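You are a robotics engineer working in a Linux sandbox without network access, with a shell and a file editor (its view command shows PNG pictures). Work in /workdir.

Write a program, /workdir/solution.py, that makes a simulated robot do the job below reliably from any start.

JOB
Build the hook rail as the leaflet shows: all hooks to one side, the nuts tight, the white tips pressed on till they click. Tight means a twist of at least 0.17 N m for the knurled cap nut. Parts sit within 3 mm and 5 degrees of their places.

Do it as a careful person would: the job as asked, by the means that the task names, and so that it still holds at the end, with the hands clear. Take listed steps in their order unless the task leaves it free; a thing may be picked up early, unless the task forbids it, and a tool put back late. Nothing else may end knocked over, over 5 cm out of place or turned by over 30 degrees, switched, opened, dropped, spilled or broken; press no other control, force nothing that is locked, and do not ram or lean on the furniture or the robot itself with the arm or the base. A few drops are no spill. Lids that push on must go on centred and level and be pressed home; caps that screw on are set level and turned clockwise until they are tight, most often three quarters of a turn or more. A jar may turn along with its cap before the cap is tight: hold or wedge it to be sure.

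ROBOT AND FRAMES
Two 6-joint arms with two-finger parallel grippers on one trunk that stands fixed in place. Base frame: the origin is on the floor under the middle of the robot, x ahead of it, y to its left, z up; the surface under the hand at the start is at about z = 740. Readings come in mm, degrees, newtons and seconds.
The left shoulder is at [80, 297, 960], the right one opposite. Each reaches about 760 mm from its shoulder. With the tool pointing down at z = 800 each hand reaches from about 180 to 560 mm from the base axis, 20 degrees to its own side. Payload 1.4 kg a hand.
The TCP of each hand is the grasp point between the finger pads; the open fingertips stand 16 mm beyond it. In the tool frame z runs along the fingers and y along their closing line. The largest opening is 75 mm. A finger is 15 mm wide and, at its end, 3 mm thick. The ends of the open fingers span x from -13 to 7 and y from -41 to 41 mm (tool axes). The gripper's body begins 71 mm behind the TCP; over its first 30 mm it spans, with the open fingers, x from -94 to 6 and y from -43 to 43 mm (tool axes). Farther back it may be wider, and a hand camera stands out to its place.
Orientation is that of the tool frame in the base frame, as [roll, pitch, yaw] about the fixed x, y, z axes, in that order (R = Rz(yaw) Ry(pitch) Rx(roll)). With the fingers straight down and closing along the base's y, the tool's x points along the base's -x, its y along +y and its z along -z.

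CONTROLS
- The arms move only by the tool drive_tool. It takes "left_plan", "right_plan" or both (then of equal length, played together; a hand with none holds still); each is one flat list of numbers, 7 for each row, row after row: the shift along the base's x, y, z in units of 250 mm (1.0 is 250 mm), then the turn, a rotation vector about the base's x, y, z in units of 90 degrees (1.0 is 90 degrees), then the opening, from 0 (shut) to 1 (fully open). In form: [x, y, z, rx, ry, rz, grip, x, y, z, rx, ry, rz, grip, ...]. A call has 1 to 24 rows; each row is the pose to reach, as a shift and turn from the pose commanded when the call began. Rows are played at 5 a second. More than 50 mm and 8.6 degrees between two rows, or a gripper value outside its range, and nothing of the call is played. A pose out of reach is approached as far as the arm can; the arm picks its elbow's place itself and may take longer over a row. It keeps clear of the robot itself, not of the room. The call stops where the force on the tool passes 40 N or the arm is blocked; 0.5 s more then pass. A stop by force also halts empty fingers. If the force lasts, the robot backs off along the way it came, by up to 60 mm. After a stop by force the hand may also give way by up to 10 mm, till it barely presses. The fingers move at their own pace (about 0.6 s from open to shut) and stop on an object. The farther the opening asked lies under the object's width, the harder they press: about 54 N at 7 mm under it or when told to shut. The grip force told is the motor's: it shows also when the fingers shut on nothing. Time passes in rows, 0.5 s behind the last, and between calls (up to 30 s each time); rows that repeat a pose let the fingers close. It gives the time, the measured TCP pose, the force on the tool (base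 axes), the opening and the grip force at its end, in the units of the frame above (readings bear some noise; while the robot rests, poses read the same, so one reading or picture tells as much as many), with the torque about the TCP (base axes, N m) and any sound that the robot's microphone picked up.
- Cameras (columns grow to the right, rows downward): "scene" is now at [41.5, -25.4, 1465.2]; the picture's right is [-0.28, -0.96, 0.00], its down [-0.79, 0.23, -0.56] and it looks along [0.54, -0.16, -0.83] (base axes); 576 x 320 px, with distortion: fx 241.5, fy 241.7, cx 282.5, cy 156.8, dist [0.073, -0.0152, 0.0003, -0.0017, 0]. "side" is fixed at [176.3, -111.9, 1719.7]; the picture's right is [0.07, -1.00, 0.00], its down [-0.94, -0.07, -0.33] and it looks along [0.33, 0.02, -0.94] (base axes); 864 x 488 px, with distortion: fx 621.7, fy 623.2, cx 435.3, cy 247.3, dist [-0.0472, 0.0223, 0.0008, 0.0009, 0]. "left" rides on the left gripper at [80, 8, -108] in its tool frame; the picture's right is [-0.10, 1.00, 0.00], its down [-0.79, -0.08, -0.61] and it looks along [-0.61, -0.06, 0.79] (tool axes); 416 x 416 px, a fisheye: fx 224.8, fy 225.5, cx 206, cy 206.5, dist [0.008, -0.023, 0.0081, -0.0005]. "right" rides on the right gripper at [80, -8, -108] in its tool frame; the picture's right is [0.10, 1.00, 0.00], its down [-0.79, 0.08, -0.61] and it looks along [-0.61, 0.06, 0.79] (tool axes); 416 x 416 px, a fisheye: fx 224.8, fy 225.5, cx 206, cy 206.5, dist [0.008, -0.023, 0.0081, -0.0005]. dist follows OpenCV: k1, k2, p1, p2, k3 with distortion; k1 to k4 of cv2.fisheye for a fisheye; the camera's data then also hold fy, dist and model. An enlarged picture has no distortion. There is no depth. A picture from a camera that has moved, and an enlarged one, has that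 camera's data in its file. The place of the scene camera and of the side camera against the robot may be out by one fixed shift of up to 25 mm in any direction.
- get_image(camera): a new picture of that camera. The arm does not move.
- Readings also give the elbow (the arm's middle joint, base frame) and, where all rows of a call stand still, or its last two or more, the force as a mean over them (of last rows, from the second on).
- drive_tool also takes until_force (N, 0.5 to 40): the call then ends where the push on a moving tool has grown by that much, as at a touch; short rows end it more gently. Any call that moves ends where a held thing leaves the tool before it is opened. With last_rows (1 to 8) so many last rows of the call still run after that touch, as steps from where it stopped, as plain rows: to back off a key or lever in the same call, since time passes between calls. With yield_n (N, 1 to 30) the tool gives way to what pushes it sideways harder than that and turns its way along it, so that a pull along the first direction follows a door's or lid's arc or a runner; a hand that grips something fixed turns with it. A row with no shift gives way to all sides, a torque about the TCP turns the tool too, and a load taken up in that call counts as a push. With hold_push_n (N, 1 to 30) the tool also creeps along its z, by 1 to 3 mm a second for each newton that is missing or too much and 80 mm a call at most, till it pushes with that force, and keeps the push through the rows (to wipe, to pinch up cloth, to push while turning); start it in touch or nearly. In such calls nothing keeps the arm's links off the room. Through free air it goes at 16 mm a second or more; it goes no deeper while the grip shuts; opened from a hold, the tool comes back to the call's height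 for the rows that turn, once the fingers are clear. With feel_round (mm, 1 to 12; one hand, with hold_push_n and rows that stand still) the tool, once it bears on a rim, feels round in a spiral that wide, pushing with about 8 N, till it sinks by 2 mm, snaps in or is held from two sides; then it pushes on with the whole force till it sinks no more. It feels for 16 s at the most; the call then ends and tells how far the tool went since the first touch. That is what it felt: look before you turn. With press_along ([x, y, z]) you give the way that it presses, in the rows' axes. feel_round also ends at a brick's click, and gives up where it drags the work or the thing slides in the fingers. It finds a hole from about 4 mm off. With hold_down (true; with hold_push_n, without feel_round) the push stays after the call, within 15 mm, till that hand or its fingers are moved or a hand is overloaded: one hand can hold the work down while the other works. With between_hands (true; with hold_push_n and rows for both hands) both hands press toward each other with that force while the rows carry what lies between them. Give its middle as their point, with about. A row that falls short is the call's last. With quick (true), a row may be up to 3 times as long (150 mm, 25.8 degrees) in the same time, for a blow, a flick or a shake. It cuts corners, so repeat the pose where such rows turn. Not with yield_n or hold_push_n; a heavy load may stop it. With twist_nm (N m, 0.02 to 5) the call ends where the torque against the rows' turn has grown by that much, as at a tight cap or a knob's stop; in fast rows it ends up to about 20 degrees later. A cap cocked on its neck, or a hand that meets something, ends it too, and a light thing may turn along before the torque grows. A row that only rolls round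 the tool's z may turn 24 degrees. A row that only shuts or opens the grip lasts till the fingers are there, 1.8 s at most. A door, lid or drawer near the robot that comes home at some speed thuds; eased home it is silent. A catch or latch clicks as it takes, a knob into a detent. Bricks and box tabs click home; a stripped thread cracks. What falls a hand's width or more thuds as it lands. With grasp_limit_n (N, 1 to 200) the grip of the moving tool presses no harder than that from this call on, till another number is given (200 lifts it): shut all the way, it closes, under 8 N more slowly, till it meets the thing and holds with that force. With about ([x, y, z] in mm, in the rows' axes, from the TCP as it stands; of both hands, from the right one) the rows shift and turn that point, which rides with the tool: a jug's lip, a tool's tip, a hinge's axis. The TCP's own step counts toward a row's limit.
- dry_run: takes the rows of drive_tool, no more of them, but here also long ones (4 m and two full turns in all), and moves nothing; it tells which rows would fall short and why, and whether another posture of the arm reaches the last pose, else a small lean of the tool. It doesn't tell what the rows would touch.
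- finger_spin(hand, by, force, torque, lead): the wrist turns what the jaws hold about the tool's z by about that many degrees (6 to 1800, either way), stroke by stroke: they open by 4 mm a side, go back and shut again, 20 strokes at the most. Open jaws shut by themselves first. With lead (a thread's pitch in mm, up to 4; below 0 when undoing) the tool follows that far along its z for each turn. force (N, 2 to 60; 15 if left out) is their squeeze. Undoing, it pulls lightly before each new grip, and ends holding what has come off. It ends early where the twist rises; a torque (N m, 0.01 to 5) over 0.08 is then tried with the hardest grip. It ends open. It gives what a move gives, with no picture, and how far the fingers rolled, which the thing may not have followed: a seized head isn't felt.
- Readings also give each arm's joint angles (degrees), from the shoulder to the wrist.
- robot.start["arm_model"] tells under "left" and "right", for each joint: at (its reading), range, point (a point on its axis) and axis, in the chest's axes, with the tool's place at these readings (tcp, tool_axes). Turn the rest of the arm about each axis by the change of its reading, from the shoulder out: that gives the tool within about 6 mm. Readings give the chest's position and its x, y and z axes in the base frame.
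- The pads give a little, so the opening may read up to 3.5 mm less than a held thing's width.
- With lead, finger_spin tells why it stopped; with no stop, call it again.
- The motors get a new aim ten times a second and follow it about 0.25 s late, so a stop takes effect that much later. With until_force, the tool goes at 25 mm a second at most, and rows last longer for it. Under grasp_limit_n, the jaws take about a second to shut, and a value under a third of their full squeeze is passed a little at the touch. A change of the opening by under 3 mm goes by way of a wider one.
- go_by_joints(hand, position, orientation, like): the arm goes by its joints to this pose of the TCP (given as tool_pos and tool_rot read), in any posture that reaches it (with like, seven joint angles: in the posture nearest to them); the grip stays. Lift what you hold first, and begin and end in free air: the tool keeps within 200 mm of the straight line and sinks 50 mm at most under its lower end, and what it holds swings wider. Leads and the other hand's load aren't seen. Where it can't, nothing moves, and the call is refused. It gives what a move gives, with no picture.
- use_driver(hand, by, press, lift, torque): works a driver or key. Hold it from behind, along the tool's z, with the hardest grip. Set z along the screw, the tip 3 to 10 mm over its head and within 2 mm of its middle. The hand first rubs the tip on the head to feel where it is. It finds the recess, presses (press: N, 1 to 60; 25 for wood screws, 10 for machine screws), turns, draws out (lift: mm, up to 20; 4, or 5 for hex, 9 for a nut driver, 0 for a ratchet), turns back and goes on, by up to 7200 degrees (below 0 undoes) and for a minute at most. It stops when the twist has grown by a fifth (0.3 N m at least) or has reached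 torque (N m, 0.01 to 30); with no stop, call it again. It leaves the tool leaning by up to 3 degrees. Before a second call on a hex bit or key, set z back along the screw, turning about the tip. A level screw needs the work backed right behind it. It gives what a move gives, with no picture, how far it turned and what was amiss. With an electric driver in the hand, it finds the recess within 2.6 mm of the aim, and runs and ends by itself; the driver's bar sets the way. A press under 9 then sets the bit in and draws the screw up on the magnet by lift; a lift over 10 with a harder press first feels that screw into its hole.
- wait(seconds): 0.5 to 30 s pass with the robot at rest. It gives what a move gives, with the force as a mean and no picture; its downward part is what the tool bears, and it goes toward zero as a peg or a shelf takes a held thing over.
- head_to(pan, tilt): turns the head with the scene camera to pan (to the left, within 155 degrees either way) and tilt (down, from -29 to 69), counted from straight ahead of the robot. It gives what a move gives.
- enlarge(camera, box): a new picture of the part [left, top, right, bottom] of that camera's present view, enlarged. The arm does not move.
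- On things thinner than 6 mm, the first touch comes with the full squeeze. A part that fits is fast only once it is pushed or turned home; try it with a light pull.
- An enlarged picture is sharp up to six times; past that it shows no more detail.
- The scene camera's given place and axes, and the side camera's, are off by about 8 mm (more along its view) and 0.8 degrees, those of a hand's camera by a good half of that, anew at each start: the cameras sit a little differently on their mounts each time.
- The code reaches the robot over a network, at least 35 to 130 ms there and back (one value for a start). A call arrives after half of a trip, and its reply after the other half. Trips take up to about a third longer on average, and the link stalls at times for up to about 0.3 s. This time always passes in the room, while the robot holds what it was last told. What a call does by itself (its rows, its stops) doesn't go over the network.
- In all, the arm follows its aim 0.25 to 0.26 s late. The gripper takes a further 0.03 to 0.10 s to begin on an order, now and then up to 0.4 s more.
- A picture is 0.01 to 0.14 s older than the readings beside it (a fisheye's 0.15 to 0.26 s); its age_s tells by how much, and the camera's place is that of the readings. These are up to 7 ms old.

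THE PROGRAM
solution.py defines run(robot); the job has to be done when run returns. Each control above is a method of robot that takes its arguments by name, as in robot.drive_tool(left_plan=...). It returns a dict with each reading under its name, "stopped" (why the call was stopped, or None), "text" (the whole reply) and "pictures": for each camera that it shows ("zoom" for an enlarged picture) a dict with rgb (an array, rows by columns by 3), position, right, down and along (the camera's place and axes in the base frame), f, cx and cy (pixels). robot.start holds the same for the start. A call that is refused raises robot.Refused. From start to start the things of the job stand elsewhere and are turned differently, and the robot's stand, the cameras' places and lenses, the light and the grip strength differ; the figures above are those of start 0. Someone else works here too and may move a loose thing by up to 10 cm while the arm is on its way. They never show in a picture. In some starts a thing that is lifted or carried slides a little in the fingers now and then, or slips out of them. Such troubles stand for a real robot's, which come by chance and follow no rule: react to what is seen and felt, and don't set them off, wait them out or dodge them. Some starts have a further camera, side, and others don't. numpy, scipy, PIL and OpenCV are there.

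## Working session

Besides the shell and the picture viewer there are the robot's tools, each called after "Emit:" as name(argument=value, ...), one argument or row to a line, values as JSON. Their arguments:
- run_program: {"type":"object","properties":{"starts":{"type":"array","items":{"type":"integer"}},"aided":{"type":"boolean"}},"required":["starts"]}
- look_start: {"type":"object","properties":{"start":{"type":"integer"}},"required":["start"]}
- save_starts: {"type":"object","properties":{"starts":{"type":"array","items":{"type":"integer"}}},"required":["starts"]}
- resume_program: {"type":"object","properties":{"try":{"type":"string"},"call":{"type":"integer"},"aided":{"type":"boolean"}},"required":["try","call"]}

Start 0 reads:
time_s: 0.0
left_tool_pos: [354.5, 247.4, 955.8]
left_tool_rot: [179.7, 0.3, 179.8]
left_wrist_force: [-0.1, 0.5, -0.6]
left_moment: [0.0, -0.01, -0.04]
left_width: 75.0
left_finger_force: 0.0
left_joint angles: [9.0, 15.3, 0.0, 92.6, 71.8, 90.3, 8.8]
left_elbow: [148.9, 286.0, 1215.1]
right_tool_pos: [283.0, -427.1, 1003.2]
right_tool_rot: [-179.6, -0.1, 179.7]
right_wrist_force: [1.1, -0.6, 0.1]
right_moment: [-0.03, -0.03, -0.01]
right_width: 75.0
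right_finger_force: 0.0
right_joint angles: [-25.3, 5.2, 0.0, 93.9, 80.8, 90.4, -25.0]
right_elbow: [100.0, -318.9, 1223.1]
chest position: [0.1, -0.0, 959.8]
chest axes: [[1.0, 0.0, 0.0], [0.0, 1.0, 0.0], [0.0, 0.0, 1.0]]
head pan, tilt: [-16.2, 55.8]
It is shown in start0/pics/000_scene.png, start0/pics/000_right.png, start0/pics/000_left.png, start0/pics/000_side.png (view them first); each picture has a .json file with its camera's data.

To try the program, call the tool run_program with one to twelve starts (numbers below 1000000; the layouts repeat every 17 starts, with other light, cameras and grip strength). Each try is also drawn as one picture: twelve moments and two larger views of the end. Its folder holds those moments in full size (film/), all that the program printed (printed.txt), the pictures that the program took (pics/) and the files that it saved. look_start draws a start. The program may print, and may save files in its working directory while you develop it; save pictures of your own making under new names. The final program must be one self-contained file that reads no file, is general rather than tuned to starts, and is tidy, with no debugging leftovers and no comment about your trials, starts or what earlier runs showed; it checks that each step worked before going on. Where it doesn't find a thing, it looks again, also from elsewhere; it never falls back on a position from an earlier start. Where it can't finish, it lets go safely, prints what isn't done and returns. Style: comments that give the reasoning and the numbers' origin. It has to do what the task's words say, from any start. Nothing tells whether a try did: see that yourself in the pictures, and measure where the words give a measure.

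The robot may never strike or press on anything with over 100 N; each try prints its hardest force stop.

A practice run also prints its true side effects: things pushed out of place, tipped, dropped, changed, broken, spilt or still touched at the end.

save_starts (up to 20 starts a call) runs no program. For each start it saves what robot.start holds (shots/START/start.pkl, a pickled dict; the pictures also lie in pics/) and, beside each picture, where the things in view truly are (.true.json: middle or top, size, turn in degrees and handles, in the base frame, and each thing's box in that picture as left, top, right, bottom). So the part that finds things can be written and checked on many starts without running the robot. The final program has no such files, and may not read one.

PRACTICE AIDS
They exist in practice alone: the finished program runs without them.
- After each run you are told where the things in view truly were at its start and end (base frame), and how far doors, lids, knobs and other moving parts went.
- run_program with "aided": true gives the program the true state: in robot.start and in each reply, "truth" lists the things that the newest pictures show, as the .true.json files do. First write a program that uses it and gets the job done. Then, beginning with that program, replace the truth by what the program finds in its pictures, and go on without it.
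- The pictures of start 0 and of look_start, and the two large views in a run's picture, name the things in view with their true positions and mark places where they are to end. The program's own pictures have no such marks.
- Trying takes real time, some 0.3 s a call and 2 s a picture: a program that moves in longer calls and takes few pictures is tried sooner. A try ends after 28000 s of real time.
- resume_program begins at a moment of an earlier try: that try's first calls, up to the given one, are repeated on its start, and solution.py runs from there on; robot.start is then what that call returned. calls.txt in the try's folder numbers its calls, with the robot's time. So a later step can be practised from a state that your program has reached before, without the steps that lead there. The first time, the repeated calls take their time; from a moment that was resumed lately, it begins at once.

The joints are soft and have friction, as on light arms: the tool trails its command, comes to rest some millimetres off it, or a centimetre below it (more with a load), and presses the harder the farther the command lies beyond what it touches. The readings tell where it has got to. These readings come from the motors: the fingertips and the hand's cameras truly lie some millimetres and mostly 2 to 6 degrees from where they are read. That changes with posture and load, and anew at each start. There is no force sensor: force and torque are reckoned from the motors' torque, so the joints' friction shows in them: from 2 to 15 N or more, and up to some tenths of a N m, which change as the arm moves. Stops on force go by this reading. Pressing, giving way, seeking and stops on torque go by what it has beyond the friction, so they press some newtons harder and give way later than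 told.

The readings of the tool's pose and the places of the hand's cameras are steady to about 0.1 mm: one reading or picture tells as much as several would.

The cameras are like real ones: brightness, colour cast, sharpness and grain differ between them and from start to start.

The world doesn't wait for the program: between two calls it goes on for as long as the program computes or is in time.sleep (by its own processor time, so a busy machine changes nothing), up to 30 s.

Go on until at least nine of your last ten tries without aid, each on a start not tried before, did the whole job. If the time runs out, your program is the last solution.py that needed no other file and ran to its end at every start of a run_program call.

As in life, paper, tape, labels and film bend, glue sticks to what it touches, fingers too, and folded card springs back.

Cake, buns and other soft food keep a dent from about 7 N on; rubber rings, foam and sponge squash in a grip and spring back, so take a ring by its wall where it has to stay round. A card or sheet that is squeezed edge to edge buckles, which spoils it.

```bash
cd /workdir; ls -laR . | head -50; cat start0/pics/*.json; nproc; free -g; python3 -c "import cv2, scipy, numpy; print(cv2.__version__, scipy.__version__, numpy.__version__)"; pip list 2>/dev/null
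```

```text
.:
total 16
drwxr-xr-x  4 agent agent 4096 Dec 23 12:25 .
drwxr-xr-x 22 root  root  4096 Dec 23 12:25 ..
drwxr-xr-x  2 agent agent 4096 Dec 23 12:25 pics
drwxr-xr-x  3 agent agent 4096 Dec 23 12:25 start0

./pics:
total 8
drwxr-xr-x 2 agent agent 4096 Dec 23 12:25 .
drwxr-xr-x 4 agent agent 4096 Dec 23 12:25 ..

./start0:
total 12
drwxr-xr-x 3 agent agent 4096 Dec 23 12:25 .
drwxr-xr-x 4 agent agent 4096 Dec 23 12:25 ..
drwxr-xr-x 2 agent agent 4096 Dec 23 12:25 pics

./start0/pics:
total 1328
drwxr-xr-x 2 agent agent   4096 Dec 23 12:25 .
drwxr-xr-x 3 agent agent   4096 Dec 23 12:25 ..
-rw-r--r-- 1 agent agent    271 Jan  1  1970 000_left.json
-rw-r--r-- 1 agent agent 230864 Jan  1  1970 000_left.png
-rw-r--r-- 1 agent agent    272 Jan  1  1970 000_right.json
-rw-r--r-- 1 agent agent 243958 Jan  1  1970 000_right.png
-rw-r--r-- 1 agent agent    274 Jan  1  1970 000_scene.json
-rw-r--r-- 1 agent agent 254638 Jan  1  1970 000_scene.png
-rw-r--r-- 1 agent agent    275 Jan  1  1970 000_side.json
-rw-r--r-- 1 agent agent 594272 Jan  1  1970 000_side.png
{"position": [273.9, 254.5, 1063.2], "right": [0.1002, 0.995, 0.0045], "down": [0.7836, -0.0817, 0.6158], "along": [0.6131, -0.0582, -0.7878], "f": 224.8, "cx": 206.0, "cy": 206.5, "fy": 225.5, "dist": [0.008, -0.023, 0.0081, -0.0005], "model": "fisheye", "age_s": 0.165}{"position": [202.8, -433.5, 1110.4], "right": [-0.0939, 0.9956, -0.0074], "down": [0.7887, 0.079, 0.6096], "along": [0.6075, 0.0514, -0.7927], "f": 224.8, "cx": 206.0, "cy": 206.5, "fy": 225.5, "dist": [0.008, -0.023, 0.0081, -0.0005], "model": "fisheye", "age_s": 0.229}{"position": [41.5, -25.4, 1465.2], "right": [-0.2788, -0.9604, 0.0], "down": [-0.7947, 0.2307, -0.5614], "along": [0.5391, -0.1565, -0.8275], "f": 241.5, "cx": 282.5, "cy": 156.8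, "fy": 241.7, "dist": [0.073, -0.0152, 0.0003, -0.0017, 0], "model": "radial", "age_s": 0.031}{"position": [176.3, -111.9, 1719.7], "right": [0.0719, -0.9974, 0.0], "down": [-0.9411, -0.0678, -0.3312], "along": [0.3303, 0.0238, -0.9436], "f": 621.7, "cx": 435.3, "cy": 247.3, "fy": 623.2, "dist": [-0.0472, 0.0223, 0.0008, 0.0009, 0], "model": "radial", "age_s": 0.034}2
               total        used        free      shared  buff/cache   available
Mem:               3           0           3           0           0           3
Swap:              0           0           0
4.12.0 1.16.1 2.3.5
```

View /workdir/start0/pics/000_scene.png

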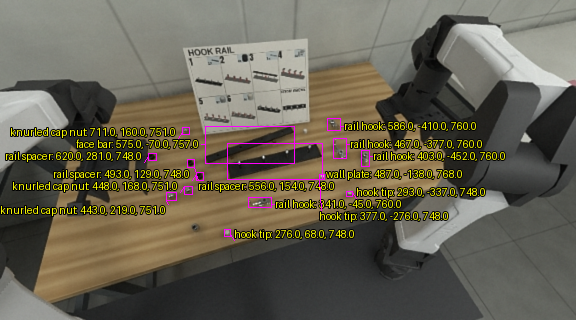

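View /workdir/start0/pics/000_side.png

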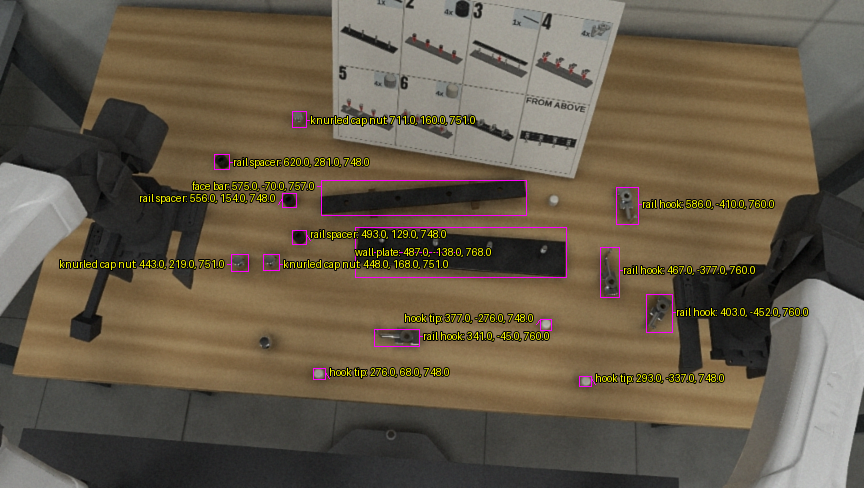

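View /workdir/start0/pics/000_left.png

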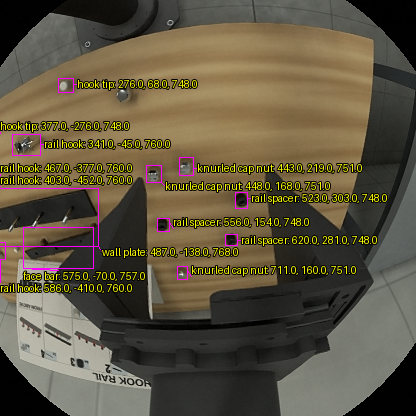

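View /workdir/start0/pics/000_right.png

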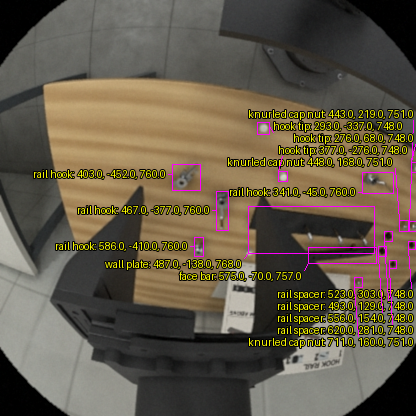

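Emit:
save_starts(
  starts=[0,1,2,3,4,5,6,7,8,9,10,11,12,13,14,15,16],
)

```text
shots/0: start.pkl, pics/000_scene.true.json, pics/000_right.true.json, pics/000_left.true.json, pics/000_side.true.json
shots/1: start.pkl, pics/000_scene.true.json, pics/000_right.true.json, pics/000_left.true.json, pics/000_side.true.json
shots/2: start.pkl, pics/000_scene.true.json, pics/000_right.true.json, pics/000_left.true.json, pics/000_side.true.json
shots/3: start.pkl, pics/000_scene.true.json, pics/000_right.true.json, pics/000_left.true.json, pics/000_side.true.json
shots/4: start.pkl, pics/000_scene.true.json, pics/000_right.true.json, pics/000_left.true.json, pics/000_side.true.json
shots/5: start.pkl, pics/000_scene.true.json, pics/000_right.true.json, pics/000_left.true.json, pics/000_side.true.json
shots/6: start.pkl, pics/000_scene.true.json, pics/000_right.true.json, pics/000_left.true.json, pics/000_side.true.json
shots/7: start.pkl, pics/000_scene.true.json, pics/000_right.true.json, pics/000_left.true.json, pics/000_side.true.json
shots/8: start.pkl, pics/000_scene.true.json, pics/000_right.true.json, pics/000_left.true.json, pics/000_side.true.json
shots/9: start.pkl, pics/000_scene.true.json, pics/000_right.true.json, pics/000_left.true.json, pics/000_side.true.json
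shots/10: start.pkl, pics/000_scene.true.json, pics/000_right.true.json, pics/000_left.true.json, pics/000_side.true.json
shots/11: start.pkl, pics/000_scene.true.json, pics/000_right.true.json, pics/000_left.true.json, pics/000_side.true.json
shots/12: start.pkl, pics/000_scene.true.json, pics/000_right.true.json, pics/000_left.true.json, pics/000_side.true.json
shots/13: start.pkl, pics/000_scene.true.json, pics/000_right.true.json, pics/000_left.true.json, pics/000_side.true.json
shots/14: start.pkl, pics/000_scene.true.json, pics/000_right.true.json, pics/000_left.true.json, pics/000_side.true.json
shots/15: start.pkl, pics/000_scene.true.json, pics/000_right.true.json, pics/000_left.true.json, pics/000_side.true.json
shots/16: start.pkl, pics/000_scene.true.json, pics/000_right.true.json, pics/000_left.true.json, pics/000_side.true.json
```

```bash
cd /workdir; cat > solution.py <<'EOF'
import pickle
def run(robot):
    s=robot.start
    print({k:v for k,v in s.items() if k not in('pictures',)})
    print(dir(robot))
    r=robot.enlarge(camera='scene',box=[180,35,320,135]); print(r['text']); print({k:(v if k!='rgb' else v.shape) for k,v in r['pictures']['zoom'].items()})
    r=robot.enlarge(camera='scene',box=[185,45,255,100])
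    r=robot.enlarge(camera='scene',box=[245,45,315,100])
    r=robot.enlarge(camera='scene',box=[190,85,260,130])
    r=robot.enlarge(camera='scene',box=[245,85,315,130])
    r=robot.enlarge(camera='side',box=[330,0,480,80])
    r=robot.enlarge(camera='side',box=[470,0,620,100])
    r=robot.enlarge(camera='side',box=[330,60,480,160])
    r=robot.enlarge(camera='side',box=[460,80,600,180])
    r=robot.enlarge(camera='side',box=[590,180,690,340])
    r=robot.enlarge(camera='side',box=[310,170,580,290])
    r=robot.enlarge(camera='side',box=[220,190,340,290])
    r=robot.enlarge(camera='side',box=[250,310,430,390])
EOF
```

```text
(no output)
```

Emit:
run_program(
  starts=[0],
  aided=true,
)

```text
start 0: the program ran to its end; ended at 1 s after 13 calls; force stops 0; side effects: none; picture: runs/002_start0/film.png
truly, at the start (base frame, mm): wall plate middle [487.0, -138.0, 768.0], turned -90.0 degrees; face bar middle [575.0, -70.0, 757.0], turned -81.0 degrees; rail spacer middle [523.0, 303.0, 748.0], turned -119.0 degrees; rail hook middle [403.0, -452.0, 760.0], turned -122.0 degrees; rail spacer middle [493.0, 129.0, 748.0], turned 161.0 degrees; rail hook middle [586.0, -410.0, 760.0], turned -82.0 degrees; rail spacer middle [556.0, 154.0, 748.0], turned 39.0 degrees; rail hook middle [341.0, -45.0, 760.0], turned -179.0 degrees; rail spacer middle [620.0, 281.0, 748.0], turned 179.0 degrees; rail hook middle [467.0, -377.0, 760.0], turned 100.0 degrees; knurled cap nut middle [711.0, 160.0, 751.0], turned 44.0 degrees; hook tip middle [293.0, -337.0, 748.0], turned 42.0 degrees; knurled cap nut middle [448.0, 168.0, 751.0], turned 7.0 degrees; hook tip middle [377.0, -276.0, 748.0], turned -166.0 degrees; knurled cap nut middle [443.0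, 219.0, 751.0], turned 146.0 degrees; hook tip middle [276.0, 68.0, 748.0], turned -169.0 degrees
truly, at the end (base frame, mm): wall plate middle [487.0, -138.0, 768.0], turned -90.0 degrees; face bar middle [575.0, -70.0, 757.0], turned -81.0 degrees; rail spacer middle [523.0, 303.0, 748.0], turned -119.0 degrees; rail hook middle [403.0, -452.0, 760.0], turned -122.0 degrees; rail spacer middle [493.0, 129.0, 748.0], turned 161.0 degrees; rail hook middle [586.0, -410.0, 760.0], turned -82.0 degrees; rail spacer middle [556.0, 154.0, 748.0], turned 39.0 degrees; rail hook middle [341.0, -45.0, 760.0], turned -179.0 degrees; rail spacer middle [620.0, 281.0, 748.0], turned 179.0 degrees; rail hook middle [467.0, -377.0, 760.0], turned 100.0 degrees; knurled cap nut middle [711.0, 160.0, 751.0], turned 44.0 degrees; hook tip middle [293.0, -337.0, 748.0], turned 42.0 degrees; knurled cap nut middle [448.0, 168.0, 751.0], turned 7.0 degrees; hook tip middle [377.0, -276.0, 748.0], turned -166.0 degrees; knurled cap nut middle [443.0, 219.0, 751.0], turned 146.0 degrees; hook tip middle [276.0, 68.0, 748.0], turned -169.0 degrees
 16.0], 'yaw': -166.0, 'tilt': 0, 'foot_top_z': [740.0, 756.0]}, {'name': 'knurled cap nut', 'centre': [443.0, 219.0, 751.0], 'size': [22.0, 22.0, 22.0], 'yaw': 146.0, 'tilt': 0, 'foot_top_z': [740.0, 762.0]}, {'name': 'hook tip', 'centre': [276.0, 68.0, 748.0], 'size': [15.0, 15.0, 16.0], 'yaw': -169.0, 'tilt': 0, 'foot_top_z': [740.0, 756.0]}], 'arm_model': {'left': {'at': [9.01, 15.34, 0.0, 92.56, 71.82, 90.33, 8.77], 'range': [[-148.0, 173.0], [-88.0, 118.0], [0.0, 0.0], [2.0, 175.0], [-88.0, 88.0], [2.0, 178.0], [-118.0, 118.0]], 'point': [[60.0, 300.0, -40.9], [79.7, 296.8, 0.0], [79.7, 296.8, 0.0], [148.7, 285.9, 254.6], [397.2, 246.5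, 236.4], [436.6, 240.3, 162.6], [397.7, 246.6, 127.1]], 'axis': [[0.0, 0.0, -1.0], [0.1567, 0.9876, 0.0], [0.0, 0.0, 0.0], [0.1567, 0.9876, 0.0], [0.1567, 0.9876, 0.0], [0.9876, -0.1567, 0.0048], [-0.0056, -0.005, 1.0]], 'slides': [False, False, False, False, False, False, False], 'tcp': [354.5, 247.5, -4.2], 'tool_axes': [[-1.0, 0.0043, -0.0056], [0.0043, 1.0, 0.005], [0.0056, 0.005, -1.0]]}, 'right': {'at': [-25.28, 5.23, 0.0, 93.87, 80.84, 90.4, -24.99], 'range': [[-148.0, 173.0], [-88.0, 118.0], [0.0, 0.0], [2.0, 175.0], [-88.0, 88.0], [2.0, 178.0], [-118.0, 118.0]], 'point': [[60.0, -300.0, -40.9], [78.1, -308.5, 0.0], [78.1, -308.5, 0.0], [99.9, -318.8, 262.9], [327.2, -426.1, 283.4], [363.0, -443.1, 209.4], [327.2, -426.4, 174.1]], 'axis': [[0.0, 0.0, 1.0], [0.427, 0.9042, 0.0], [0.0, 0.0, 0.0], [0.427, 0.9042, 0.0], [0.427, 0.9042, 0.0], [-0.9042, 0.427, -0.0011], [-0.002, -0.0068, -1.0]], 'slides': [False, False, False, False, False, False, False], 'tcp': [282.9, -427.1, 43.2], 'tool_axes': [[-1.0, 0.0051, 0.002], [0.0051, 1.0, -0.0069], [-0.002, -0.0068, -1.0]]}}}
['Refused', '__class__', '__delattr__', '__dict__', '__dir__', '__doc__', '__eq__', '__firstlineno__', '__format__', '__ge__', '__getattr__', '__getattribute__', '__getstate__', '__gt__', '__hash__', '__init__', '__init_subclass__', '__le__', '__lt__', '__module__', '__ne__', '__new__', '__reduce__', '__reduce_ex__', '__repr__', '__setattr__', '__sizeof__', '__static_attributes__', '__str__', '__subclasshook__', '__weakref__', '_answer', '_n', 'start']
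3.26 times; it has an f, cx and cy of its own
{'position': array([  41.5,  -25.4, 1465.2]), 'right': array([-0.2788, -0.9604,  0.    ]), 'down': array([-0.7947,  0.2307, -0.5614]), 'along': array([ 0.5391, -0.1565, -0.8275]), 'f': 787.3, 'cx': 391.5, 'cy': 389.9, 'age_s': 0.045, 'rgb': (320, 576, 3)}
```

```bash
cd /workdir; ls runs/* runs/002_start0/*; cat runs/002_start0/calls.txt; cat runs/002_start0/printed.txt | head -c 7000; echo; cat shots/0/pics/000_side.true.json | head -c 3000
```

```text
runs/002_start0/calls.txt
runs/002_start0/film.png
runs/002_start0/printed.txt
runs/002_start0/solution.py

runs/002_start0:
calls.txt
film
film.png
pics
printed.txt
solution.py

runs/002_start0/film:
00_0s.png
01_0s.png
02_0s.png
03_0s.png
04_0s.png
05_0s.png
06_1s.png
07_1s.png
08_1s.png
09_1s.png
10_1s.png
11_1s.png

runs/002_start0/pics:
000_left.json
000_left.png
000_right.json
000_right.png
000_scene.json
000_scene.png
000_side.json
000_side.png
001_zoom.json
001_zoom.png
002_zoom.json
002_zoom.png
003_zoom.json
003_zoom.png
004_zoom.json
004_zoom.png
005_zoom.json
005_zoom.png
006_zoom.json
006_zoom.png
007_zoom.json
007_zoom.png
008_zoom.json
008_zoom.png
009_zoom.json
009_zoom.png
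010_zoom.json
010_zoom.png
011_zoom.json
011_zoom.png
012_zoom.json
012_zoom.png
013_zoom.json
013_zoom.png
1 0.1 s enlarge
2 0.2 s enlarge
3 0.2 s enlarge
4 0.3 s enlarge
5 0.5 s enlarge
6 0.5 s enlarge
7 0.6 s enlarge
8 0.7 s enlarge
9 0.8 s enlarge
10 0.9 s enlarge
11 1.1 s enlarge
12 1.1 s enlarge
13 1.2 s enlarge
{'stopped': None, 'text': 'time_s: 0.0\nleft_tool_pos: [354.5, 247.4, 955.8]\nleft_tool_rot: [179.7, 0.3, 179.8]\nleft_wrist_force: [-0.1, 0.5, -0.6]\nleft_moment: [0.0, -0.01, -0.04]\nleft_width: 75.0\nleft_finger_force: 0.0\nleft_joint angles: [9.0, 15.3, 0.0, 92.6, 71.8, 90.3, 8.8]\nleft_elbow: [148.9, 286.0, 1215.1]\nright_tool_pos: [283.0, -427.1, 1003.2]\nright_tool_rot: [-179.6, -0.1, 179.7]\nright_wrist_force: [1.1, -0.6, 0.1]\nright_moment: [-0.03, -0.03, -0.01]\nright_width: 75.0\nright_finger_force: 0.0\nright_joint angles: [-25.3, 5.2, 0.0, 93.9, 80.8, 90.4, -25.0]\nright_elbow: [100.0, -318.9, 1223.1]\nchest position: [0.1, -0.0, 959.8]\nchest axes: [[1.0, 0.0, 0.0], [0.0, 1.0, 0.0], [0.0, 0.0, 1.0]]\nhead pan, tilt: [-16.2, 55.8]', 'time_s': 0.0, 'left_tool_pos': [354.5, 247.4, 955.8], 'left_tool_rot': [179.7, 0.3, 179.8], 'left_wrist_force': [-0.1, 0.5, -0.6], 'left_moment': [0.0, -0.01, -0.04], 'left_width': 75.0, 'left_finger_force': 0.0, 'left_joint angles': [9.0, 15.3, 0.0, 92.6, 71.8, 90.3, 8.8], 'left_elbow': [148.9, 286.0, 1215.1], 'right_tool_pos': [283.0, -427.1, 1003.2], 'right_tool_rot': [-179.6, -0.1, 179.7], 'right_wrist_force': [1.1, -0.6, 0.1], 'right_moment': [-0.03, -0.03, -0.01], 'right_width': 75.0, 'right_finger_force': 0.0, 'right_joint angles': [-25.3, 5.2, 0.0, 93.9, 80.8, 90.4, -25.0], 'right_elbow': [100.0, -318.9, 1223.1], 'chest position': [0.1, -0.0, 959.8], 'chest axes': [[1.0, 0.0, 0.0], [0.0, 1.0, 0.0], [0.0, 0.0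, 1.0]], 'head pan, tilt': [-16.2, 55.8], 'truth': [{'name': 'wall plate', 'centre': [487.0, -138.0, 768.0], 'size': [340.0, 60.0, 56.0], 'yaw': -90.0, 'tilt': 0, 'foot_top_z': [740.0, 796.0]}, {'name': 'face bar', 'centre': [575.0, -70.0, 757.0], 'size': [340.0, 30.0, 6.0], 'yaw': -81.0, 'tilt': 0, 'foot_top_z': [754.0, 760.0]}, {'name': 'rail spacer', 'centre': [523.0, 303.0, 748.0], 'size': [20.0, 20.0, 16.0], 'yaw': -119.0, 'tilt': 0, 'foot_top_z': [740.0, 756.0]}, {'name': 'rail hook', 'centre': [403.0, -452.0, 760.0], 'size': [22.0, 70.0, 40.0], 'yaw': -122.0, 'tilt': 0, 'foot_top_z': [740.0, 780.0]}, {'name': 'rail spacer', 'centre': [493.0, 129.0, 748.0], 'size': [20.0, 20.0, 16.0], 'yaw': 161.0, 'tilt': 0, 'foot_top_z': [740.0, 756.0]}, {'name': 'rail hook', 'centre': [586.0, -410.0, 760.0], 'size': [22.0, 70.0, 40.0], 'yaw': -82.0, 'tilt': 0, 'foot_top_z': [740.0, 780.0]}, {'name': 'rail spacer', 'centre': [556.0, 154.0, 748.0], 'size': [20.0, 20.0, 16.0], 'yaw': 39.0, 'tilt': 0, 'foot_top_z': [740.0, 756.0]}, {'name': 'rail hook', 'centre': [341.0, -45.0, 760.0], 'size': [22.0, 70.0, 40.0], 'yaw': -179.0, 'tilt': 0, 'foot_top_z': [740.0, 780.0]}, {'name': 'rail spacer', 'centre': [620.0, 281.0, 748.0], 'size': [20.0, 20.0, 16.0], 'yaw': 179.0, 'tilt': 0, 'foot_top_z': [740.0, 756.0]}, {'name': 'rail hook', 'centre': [467.0, -377.0, 760.0], 'size': [22.0, 70.0, 40.0], 'yaw': 100.0, 'tilt': 0, 'foot_top_z': [740.0, 780.0]}, {'name': 'knurled cap nut', 'centre': [711.0, 160.0, 751.0], 'size': [22.0, 22.0, 22.0], 'yaw': 44.0, 'tilt': 0, 'foot_top_z': [740.0, 762.0]}, {'name': 'hook tip', 'centre': [293.0, -337.0, 748.0], 'size': [15.0, 15.0, 16.0], 'yaw': 42.0, 'tilt': 0, 'foot_top_z': [740.0, 756.0]}, {'name': 'knurled cap nut', 'centre': [448.0, 168.0, 751.0], 'size':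 [22.0, 22.0, 22.0], 'yaw': 7.0, 'tilt': 0, 'foot_top_z': [740.0, 762.0]}, {'name': 'hook tip', 'centre': [377.0, -276.0, 748.0], 'size': [15.0, 15.0, 16.0], 'yaw': -166.0, 'tilt': 0, 'foot_top_z': [740.0, 756.0]}, {'name': 'knurled cap nut', 'centre': [443.0, 219.0, 751.0], 'size': [22.0, 22.0, 22.0], 'yaw': 146.0, 'tilt': 0, 'foot_top_z': [740.0, 762.0]}, {'name': 'hook tip', 'centre': [276.0, 68.0, 748.0], 'size': [15.0, 15.0, 16.0], 'yaw': -169.0, 'tilt': 0, 'foot_top_z': [740.0, 756.0]}], 'arm_model': {'left': {'at': [9.01, 15.34, 0.0, 92.56, 71.82, 90.33, 8.77], 'range': [[-148.0, 173.0], [-88.0, 118.0], [0.0, 0.0], [2.0, 175.0], [-88.0, 88.0], [2.0, 178.0], [-118.0, 118.0]], 'point': [[60.0, 300.0, -40.9], [79.7, 296.8, 0.0], [79.7, 296.8, 0.0], [148.7, 285.9, 254.6], [397.2, 246.5, 236.4], [436.6, 240.3, 162.6], [397.7, 246.6, 127.1]], 'axis': [[0.0, 0.0, -1.0], [0.1567, 0.9876, 0.0], [0.0, 0.0, 0.0], [0.1567, 0.9876, 0.0], [0.1567, 0.9876, 0.0], [0.9876, -0.1567, 0.0048], [-0.0056, -0.005, 1.0]], 'slides': [False, False, False, False, False, False, False], 'tcp': [354.5, 247.5, -4.2], 'tool_axes': [[-1.0, 0.0043, -0.0056], [0.0043, 1.0, 0.005], [0.0056, 0.005, -1.0]]}, 'right': {'at': [-25.28, 5.23, 0.0, 93.87, 80.84, 90.4, -24.99], 'range': [[-148.0, 173.0], [-88.0, 118.0], [0.0, 0.0], [2.0, 175.0], [-88.0, 88.0], [2.0, 178.0], [-118.0, 118.0]], 'point': [[60.0, -300.0, -40.9], [78.1, -308.5, 0.0], [78.1, -308.5, 0.0], [99.9, -318.8, 262.9], [327.2, -426.1, 283.4], [363.0, -443.1, 209.4], [327.2, -426.4, 174.1]], 'axis': [[0.0, 0.0, 1.0], [0.427, 0.9042, 0.0], [0.0, 0.0, 0.0], [0.427, 0.9042, 0.0], [0.427, 0.9042, 0.0], [-0.9042, 0.427, -0.0011], [-0.002, -0.0068, -1.0]], 'slides': [False, False, False, False, False, False, False], 'tcp': [282.9, -427.1, 43.2],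 'tool_axes': [[-1.0, 0.0051, 0.002], [0.0051, 1.0, -0.0069], [-0.002, -0.0068, -1.0]]}}}
['Refused', '__class__', '__delattr__', '__dict__', '__dir__', '__doc__', '__eq__', '__firstlineno__', '__format__', '__ge__', '__getattr__', '__getattribute__', '__getstate__', '__gt__', '__hash__', '__init__', '__init_subclass__', '__le__', '__lt__', '__module__', '__ne__', '__new__', '__reduce__', '__reduce_ex__', '__repr__', '__setattr__', '__sizeof__', '__static_attributes__', '__str__', '__subclasshook__', '__weakref__', '_answer', '_n', 'start']
3.26 times; it has an f, cx and cy of its own
{'position': array([  41.5,  -25.4, 1465.2]), 'right': array([-0.2788, -0.9604,  0.    ]), 'down': array([-0.7947,  0.2307, -0.5614]), 'along': array([ 0.5391, -0.1565, -0.8275]), 'f': 787.3, 'cx': 391.5, 'cy': 389.9, 'age_s': 0.045, 'rgb': (320, 576, 3)}

{"time_s": 0.0, "things": [{"name": "wall plate", "centre": [487.0, -138.0, 768.0], "size": [340.0, 60.0, 56.0], "yaw": -90.0, "tilt": 0, "foot_top_z": [740.0, 796.0], "box": [355, 227, 566, 277]}, {"name": "face bar", "centre": [575.0, -70.0, 757.0], "size": [340.0, 30.0, 6.0], "yaw": -81.0, "tilt": 0, "foot_top_z": [754.0, 760.0], "box": [321, 180, 526, 215]}, {"name": "rail spacer", "centre": [523.0, 303.0, 748.0], "size": [20.0, 20.0, 16.0], "yaw": -119.0, "tilt": 0, "foot_top_z": [740.0, 756.0]}, {"name": "rail hook", "centre": [403.0, -452.0, 760.0], "size": [22.0, 70.0, 40.0], "yaw": -122.0, "tilt": 0, "foot_top_z": [740.0, 780.0], "box": [646, 294, 672, 332]}, {"name": "rail spacer", "centre": [493.0, 129.0, 748.0], "size": [20.0, 20.0, 16.0], "yaw": 161.0, "tilt": 0, "foot_top_z": [740.0, 756.0], "box": [292, 230, 306, 244]}, {"name": "rail hook", "centre": [586.0, -410.0, 760.0], "size": [22.0, 70.0, 40.0], "yaw": -82.0, "tilt":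 0, "foot_top_z": [740.0, 780.0], "box": [616, 187, 638, 224]}, {"name": "rail spacer", "centre": [556.0, 154.0, 748.0], "size": [20.0, 20.0, 16.0], "yaw": 39.0, "tilt": 0, "foot_top_z": [740.0, 756.0], "box": [282, 193, 296, 207]}, {"name": "rail hook", "centre": [341.0, -45.0, 760.0], "size": [22.0, 70.0, 40.0], "yaw": -179.0, "tilt": 0, "foot_top_z": [740.0, 780.0], "box": [374, 329, 419, 346]}, {"name": "rail spacer", "centre": [620.0, 281.0, 748.0], "size": [20.0, 20.0, 16.0], "yaw": 179.0, "tilt": 0, "foot_top_z": [740.0, 756.0], "box": [214, 154, 229, 169]}, {"name": "rail hook", "centre": [467.0, -377.0, 760.0], "size": [22.0, 70.0, 40.0], "yaw": 100.0, "tilt": 0, "foot_top_z": [740.0, 780.0], "box": [600, 247, 619, 297]}, {"name": "knurled cap nut", "centre": [711.0, 160.0, 751.0], "size": [22.0, 22.0, 22.0], "yaw": 44.0, "tilt": 0, "foot_top_z": [740.0, 762.0], "box": [292, 111, 306, 127]}, {"name": "hook tip", "centre": [293.0, -337.0, 748.0], "size": [15.0, 15.0, 16.0], "yaw": 42.0, "tilt": 0, "foot_top_z": [740.0, 756.0], "box": [579, 376, 591, 386]}, {"name": "knurled cap nut", "centre": [448.0, 168.0, 751.0], "size": [22.0, 22.0, 22.0], "yaw": 7.0, "tilt": 0, "foot_top_z": [740.0, 762.0], "box": [263, 254, 279, 270]}, {"name": "hook tip", "centre": [377.0, -276.0, 748.0], "size": [15.0, 15.0, 16.0], "yaw": -166.0, "tilt": 0, "foot_top_z": [740.0, 756.0], "box": [540, 319, 551, 330]}, {"name": "knurled cap nut", "centre": [443.0, 219.0, 751.0], "size": [22.0, 22.0, 22.0], "yaw": 146.0, "tilt": 0, "foot_top_z": [740.0, 762.0], "box": [231, 254, 248, 271]}, {"name": "hook tip", "centre": [276.0, 68.0, 748.0], "size": [15.0, 15.0, 16.0], "yaw": -169.0, "tilt": 0, "foot_top_z": [740.0, 756.0], "box": [313, 368, 325, 379]}]}
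```

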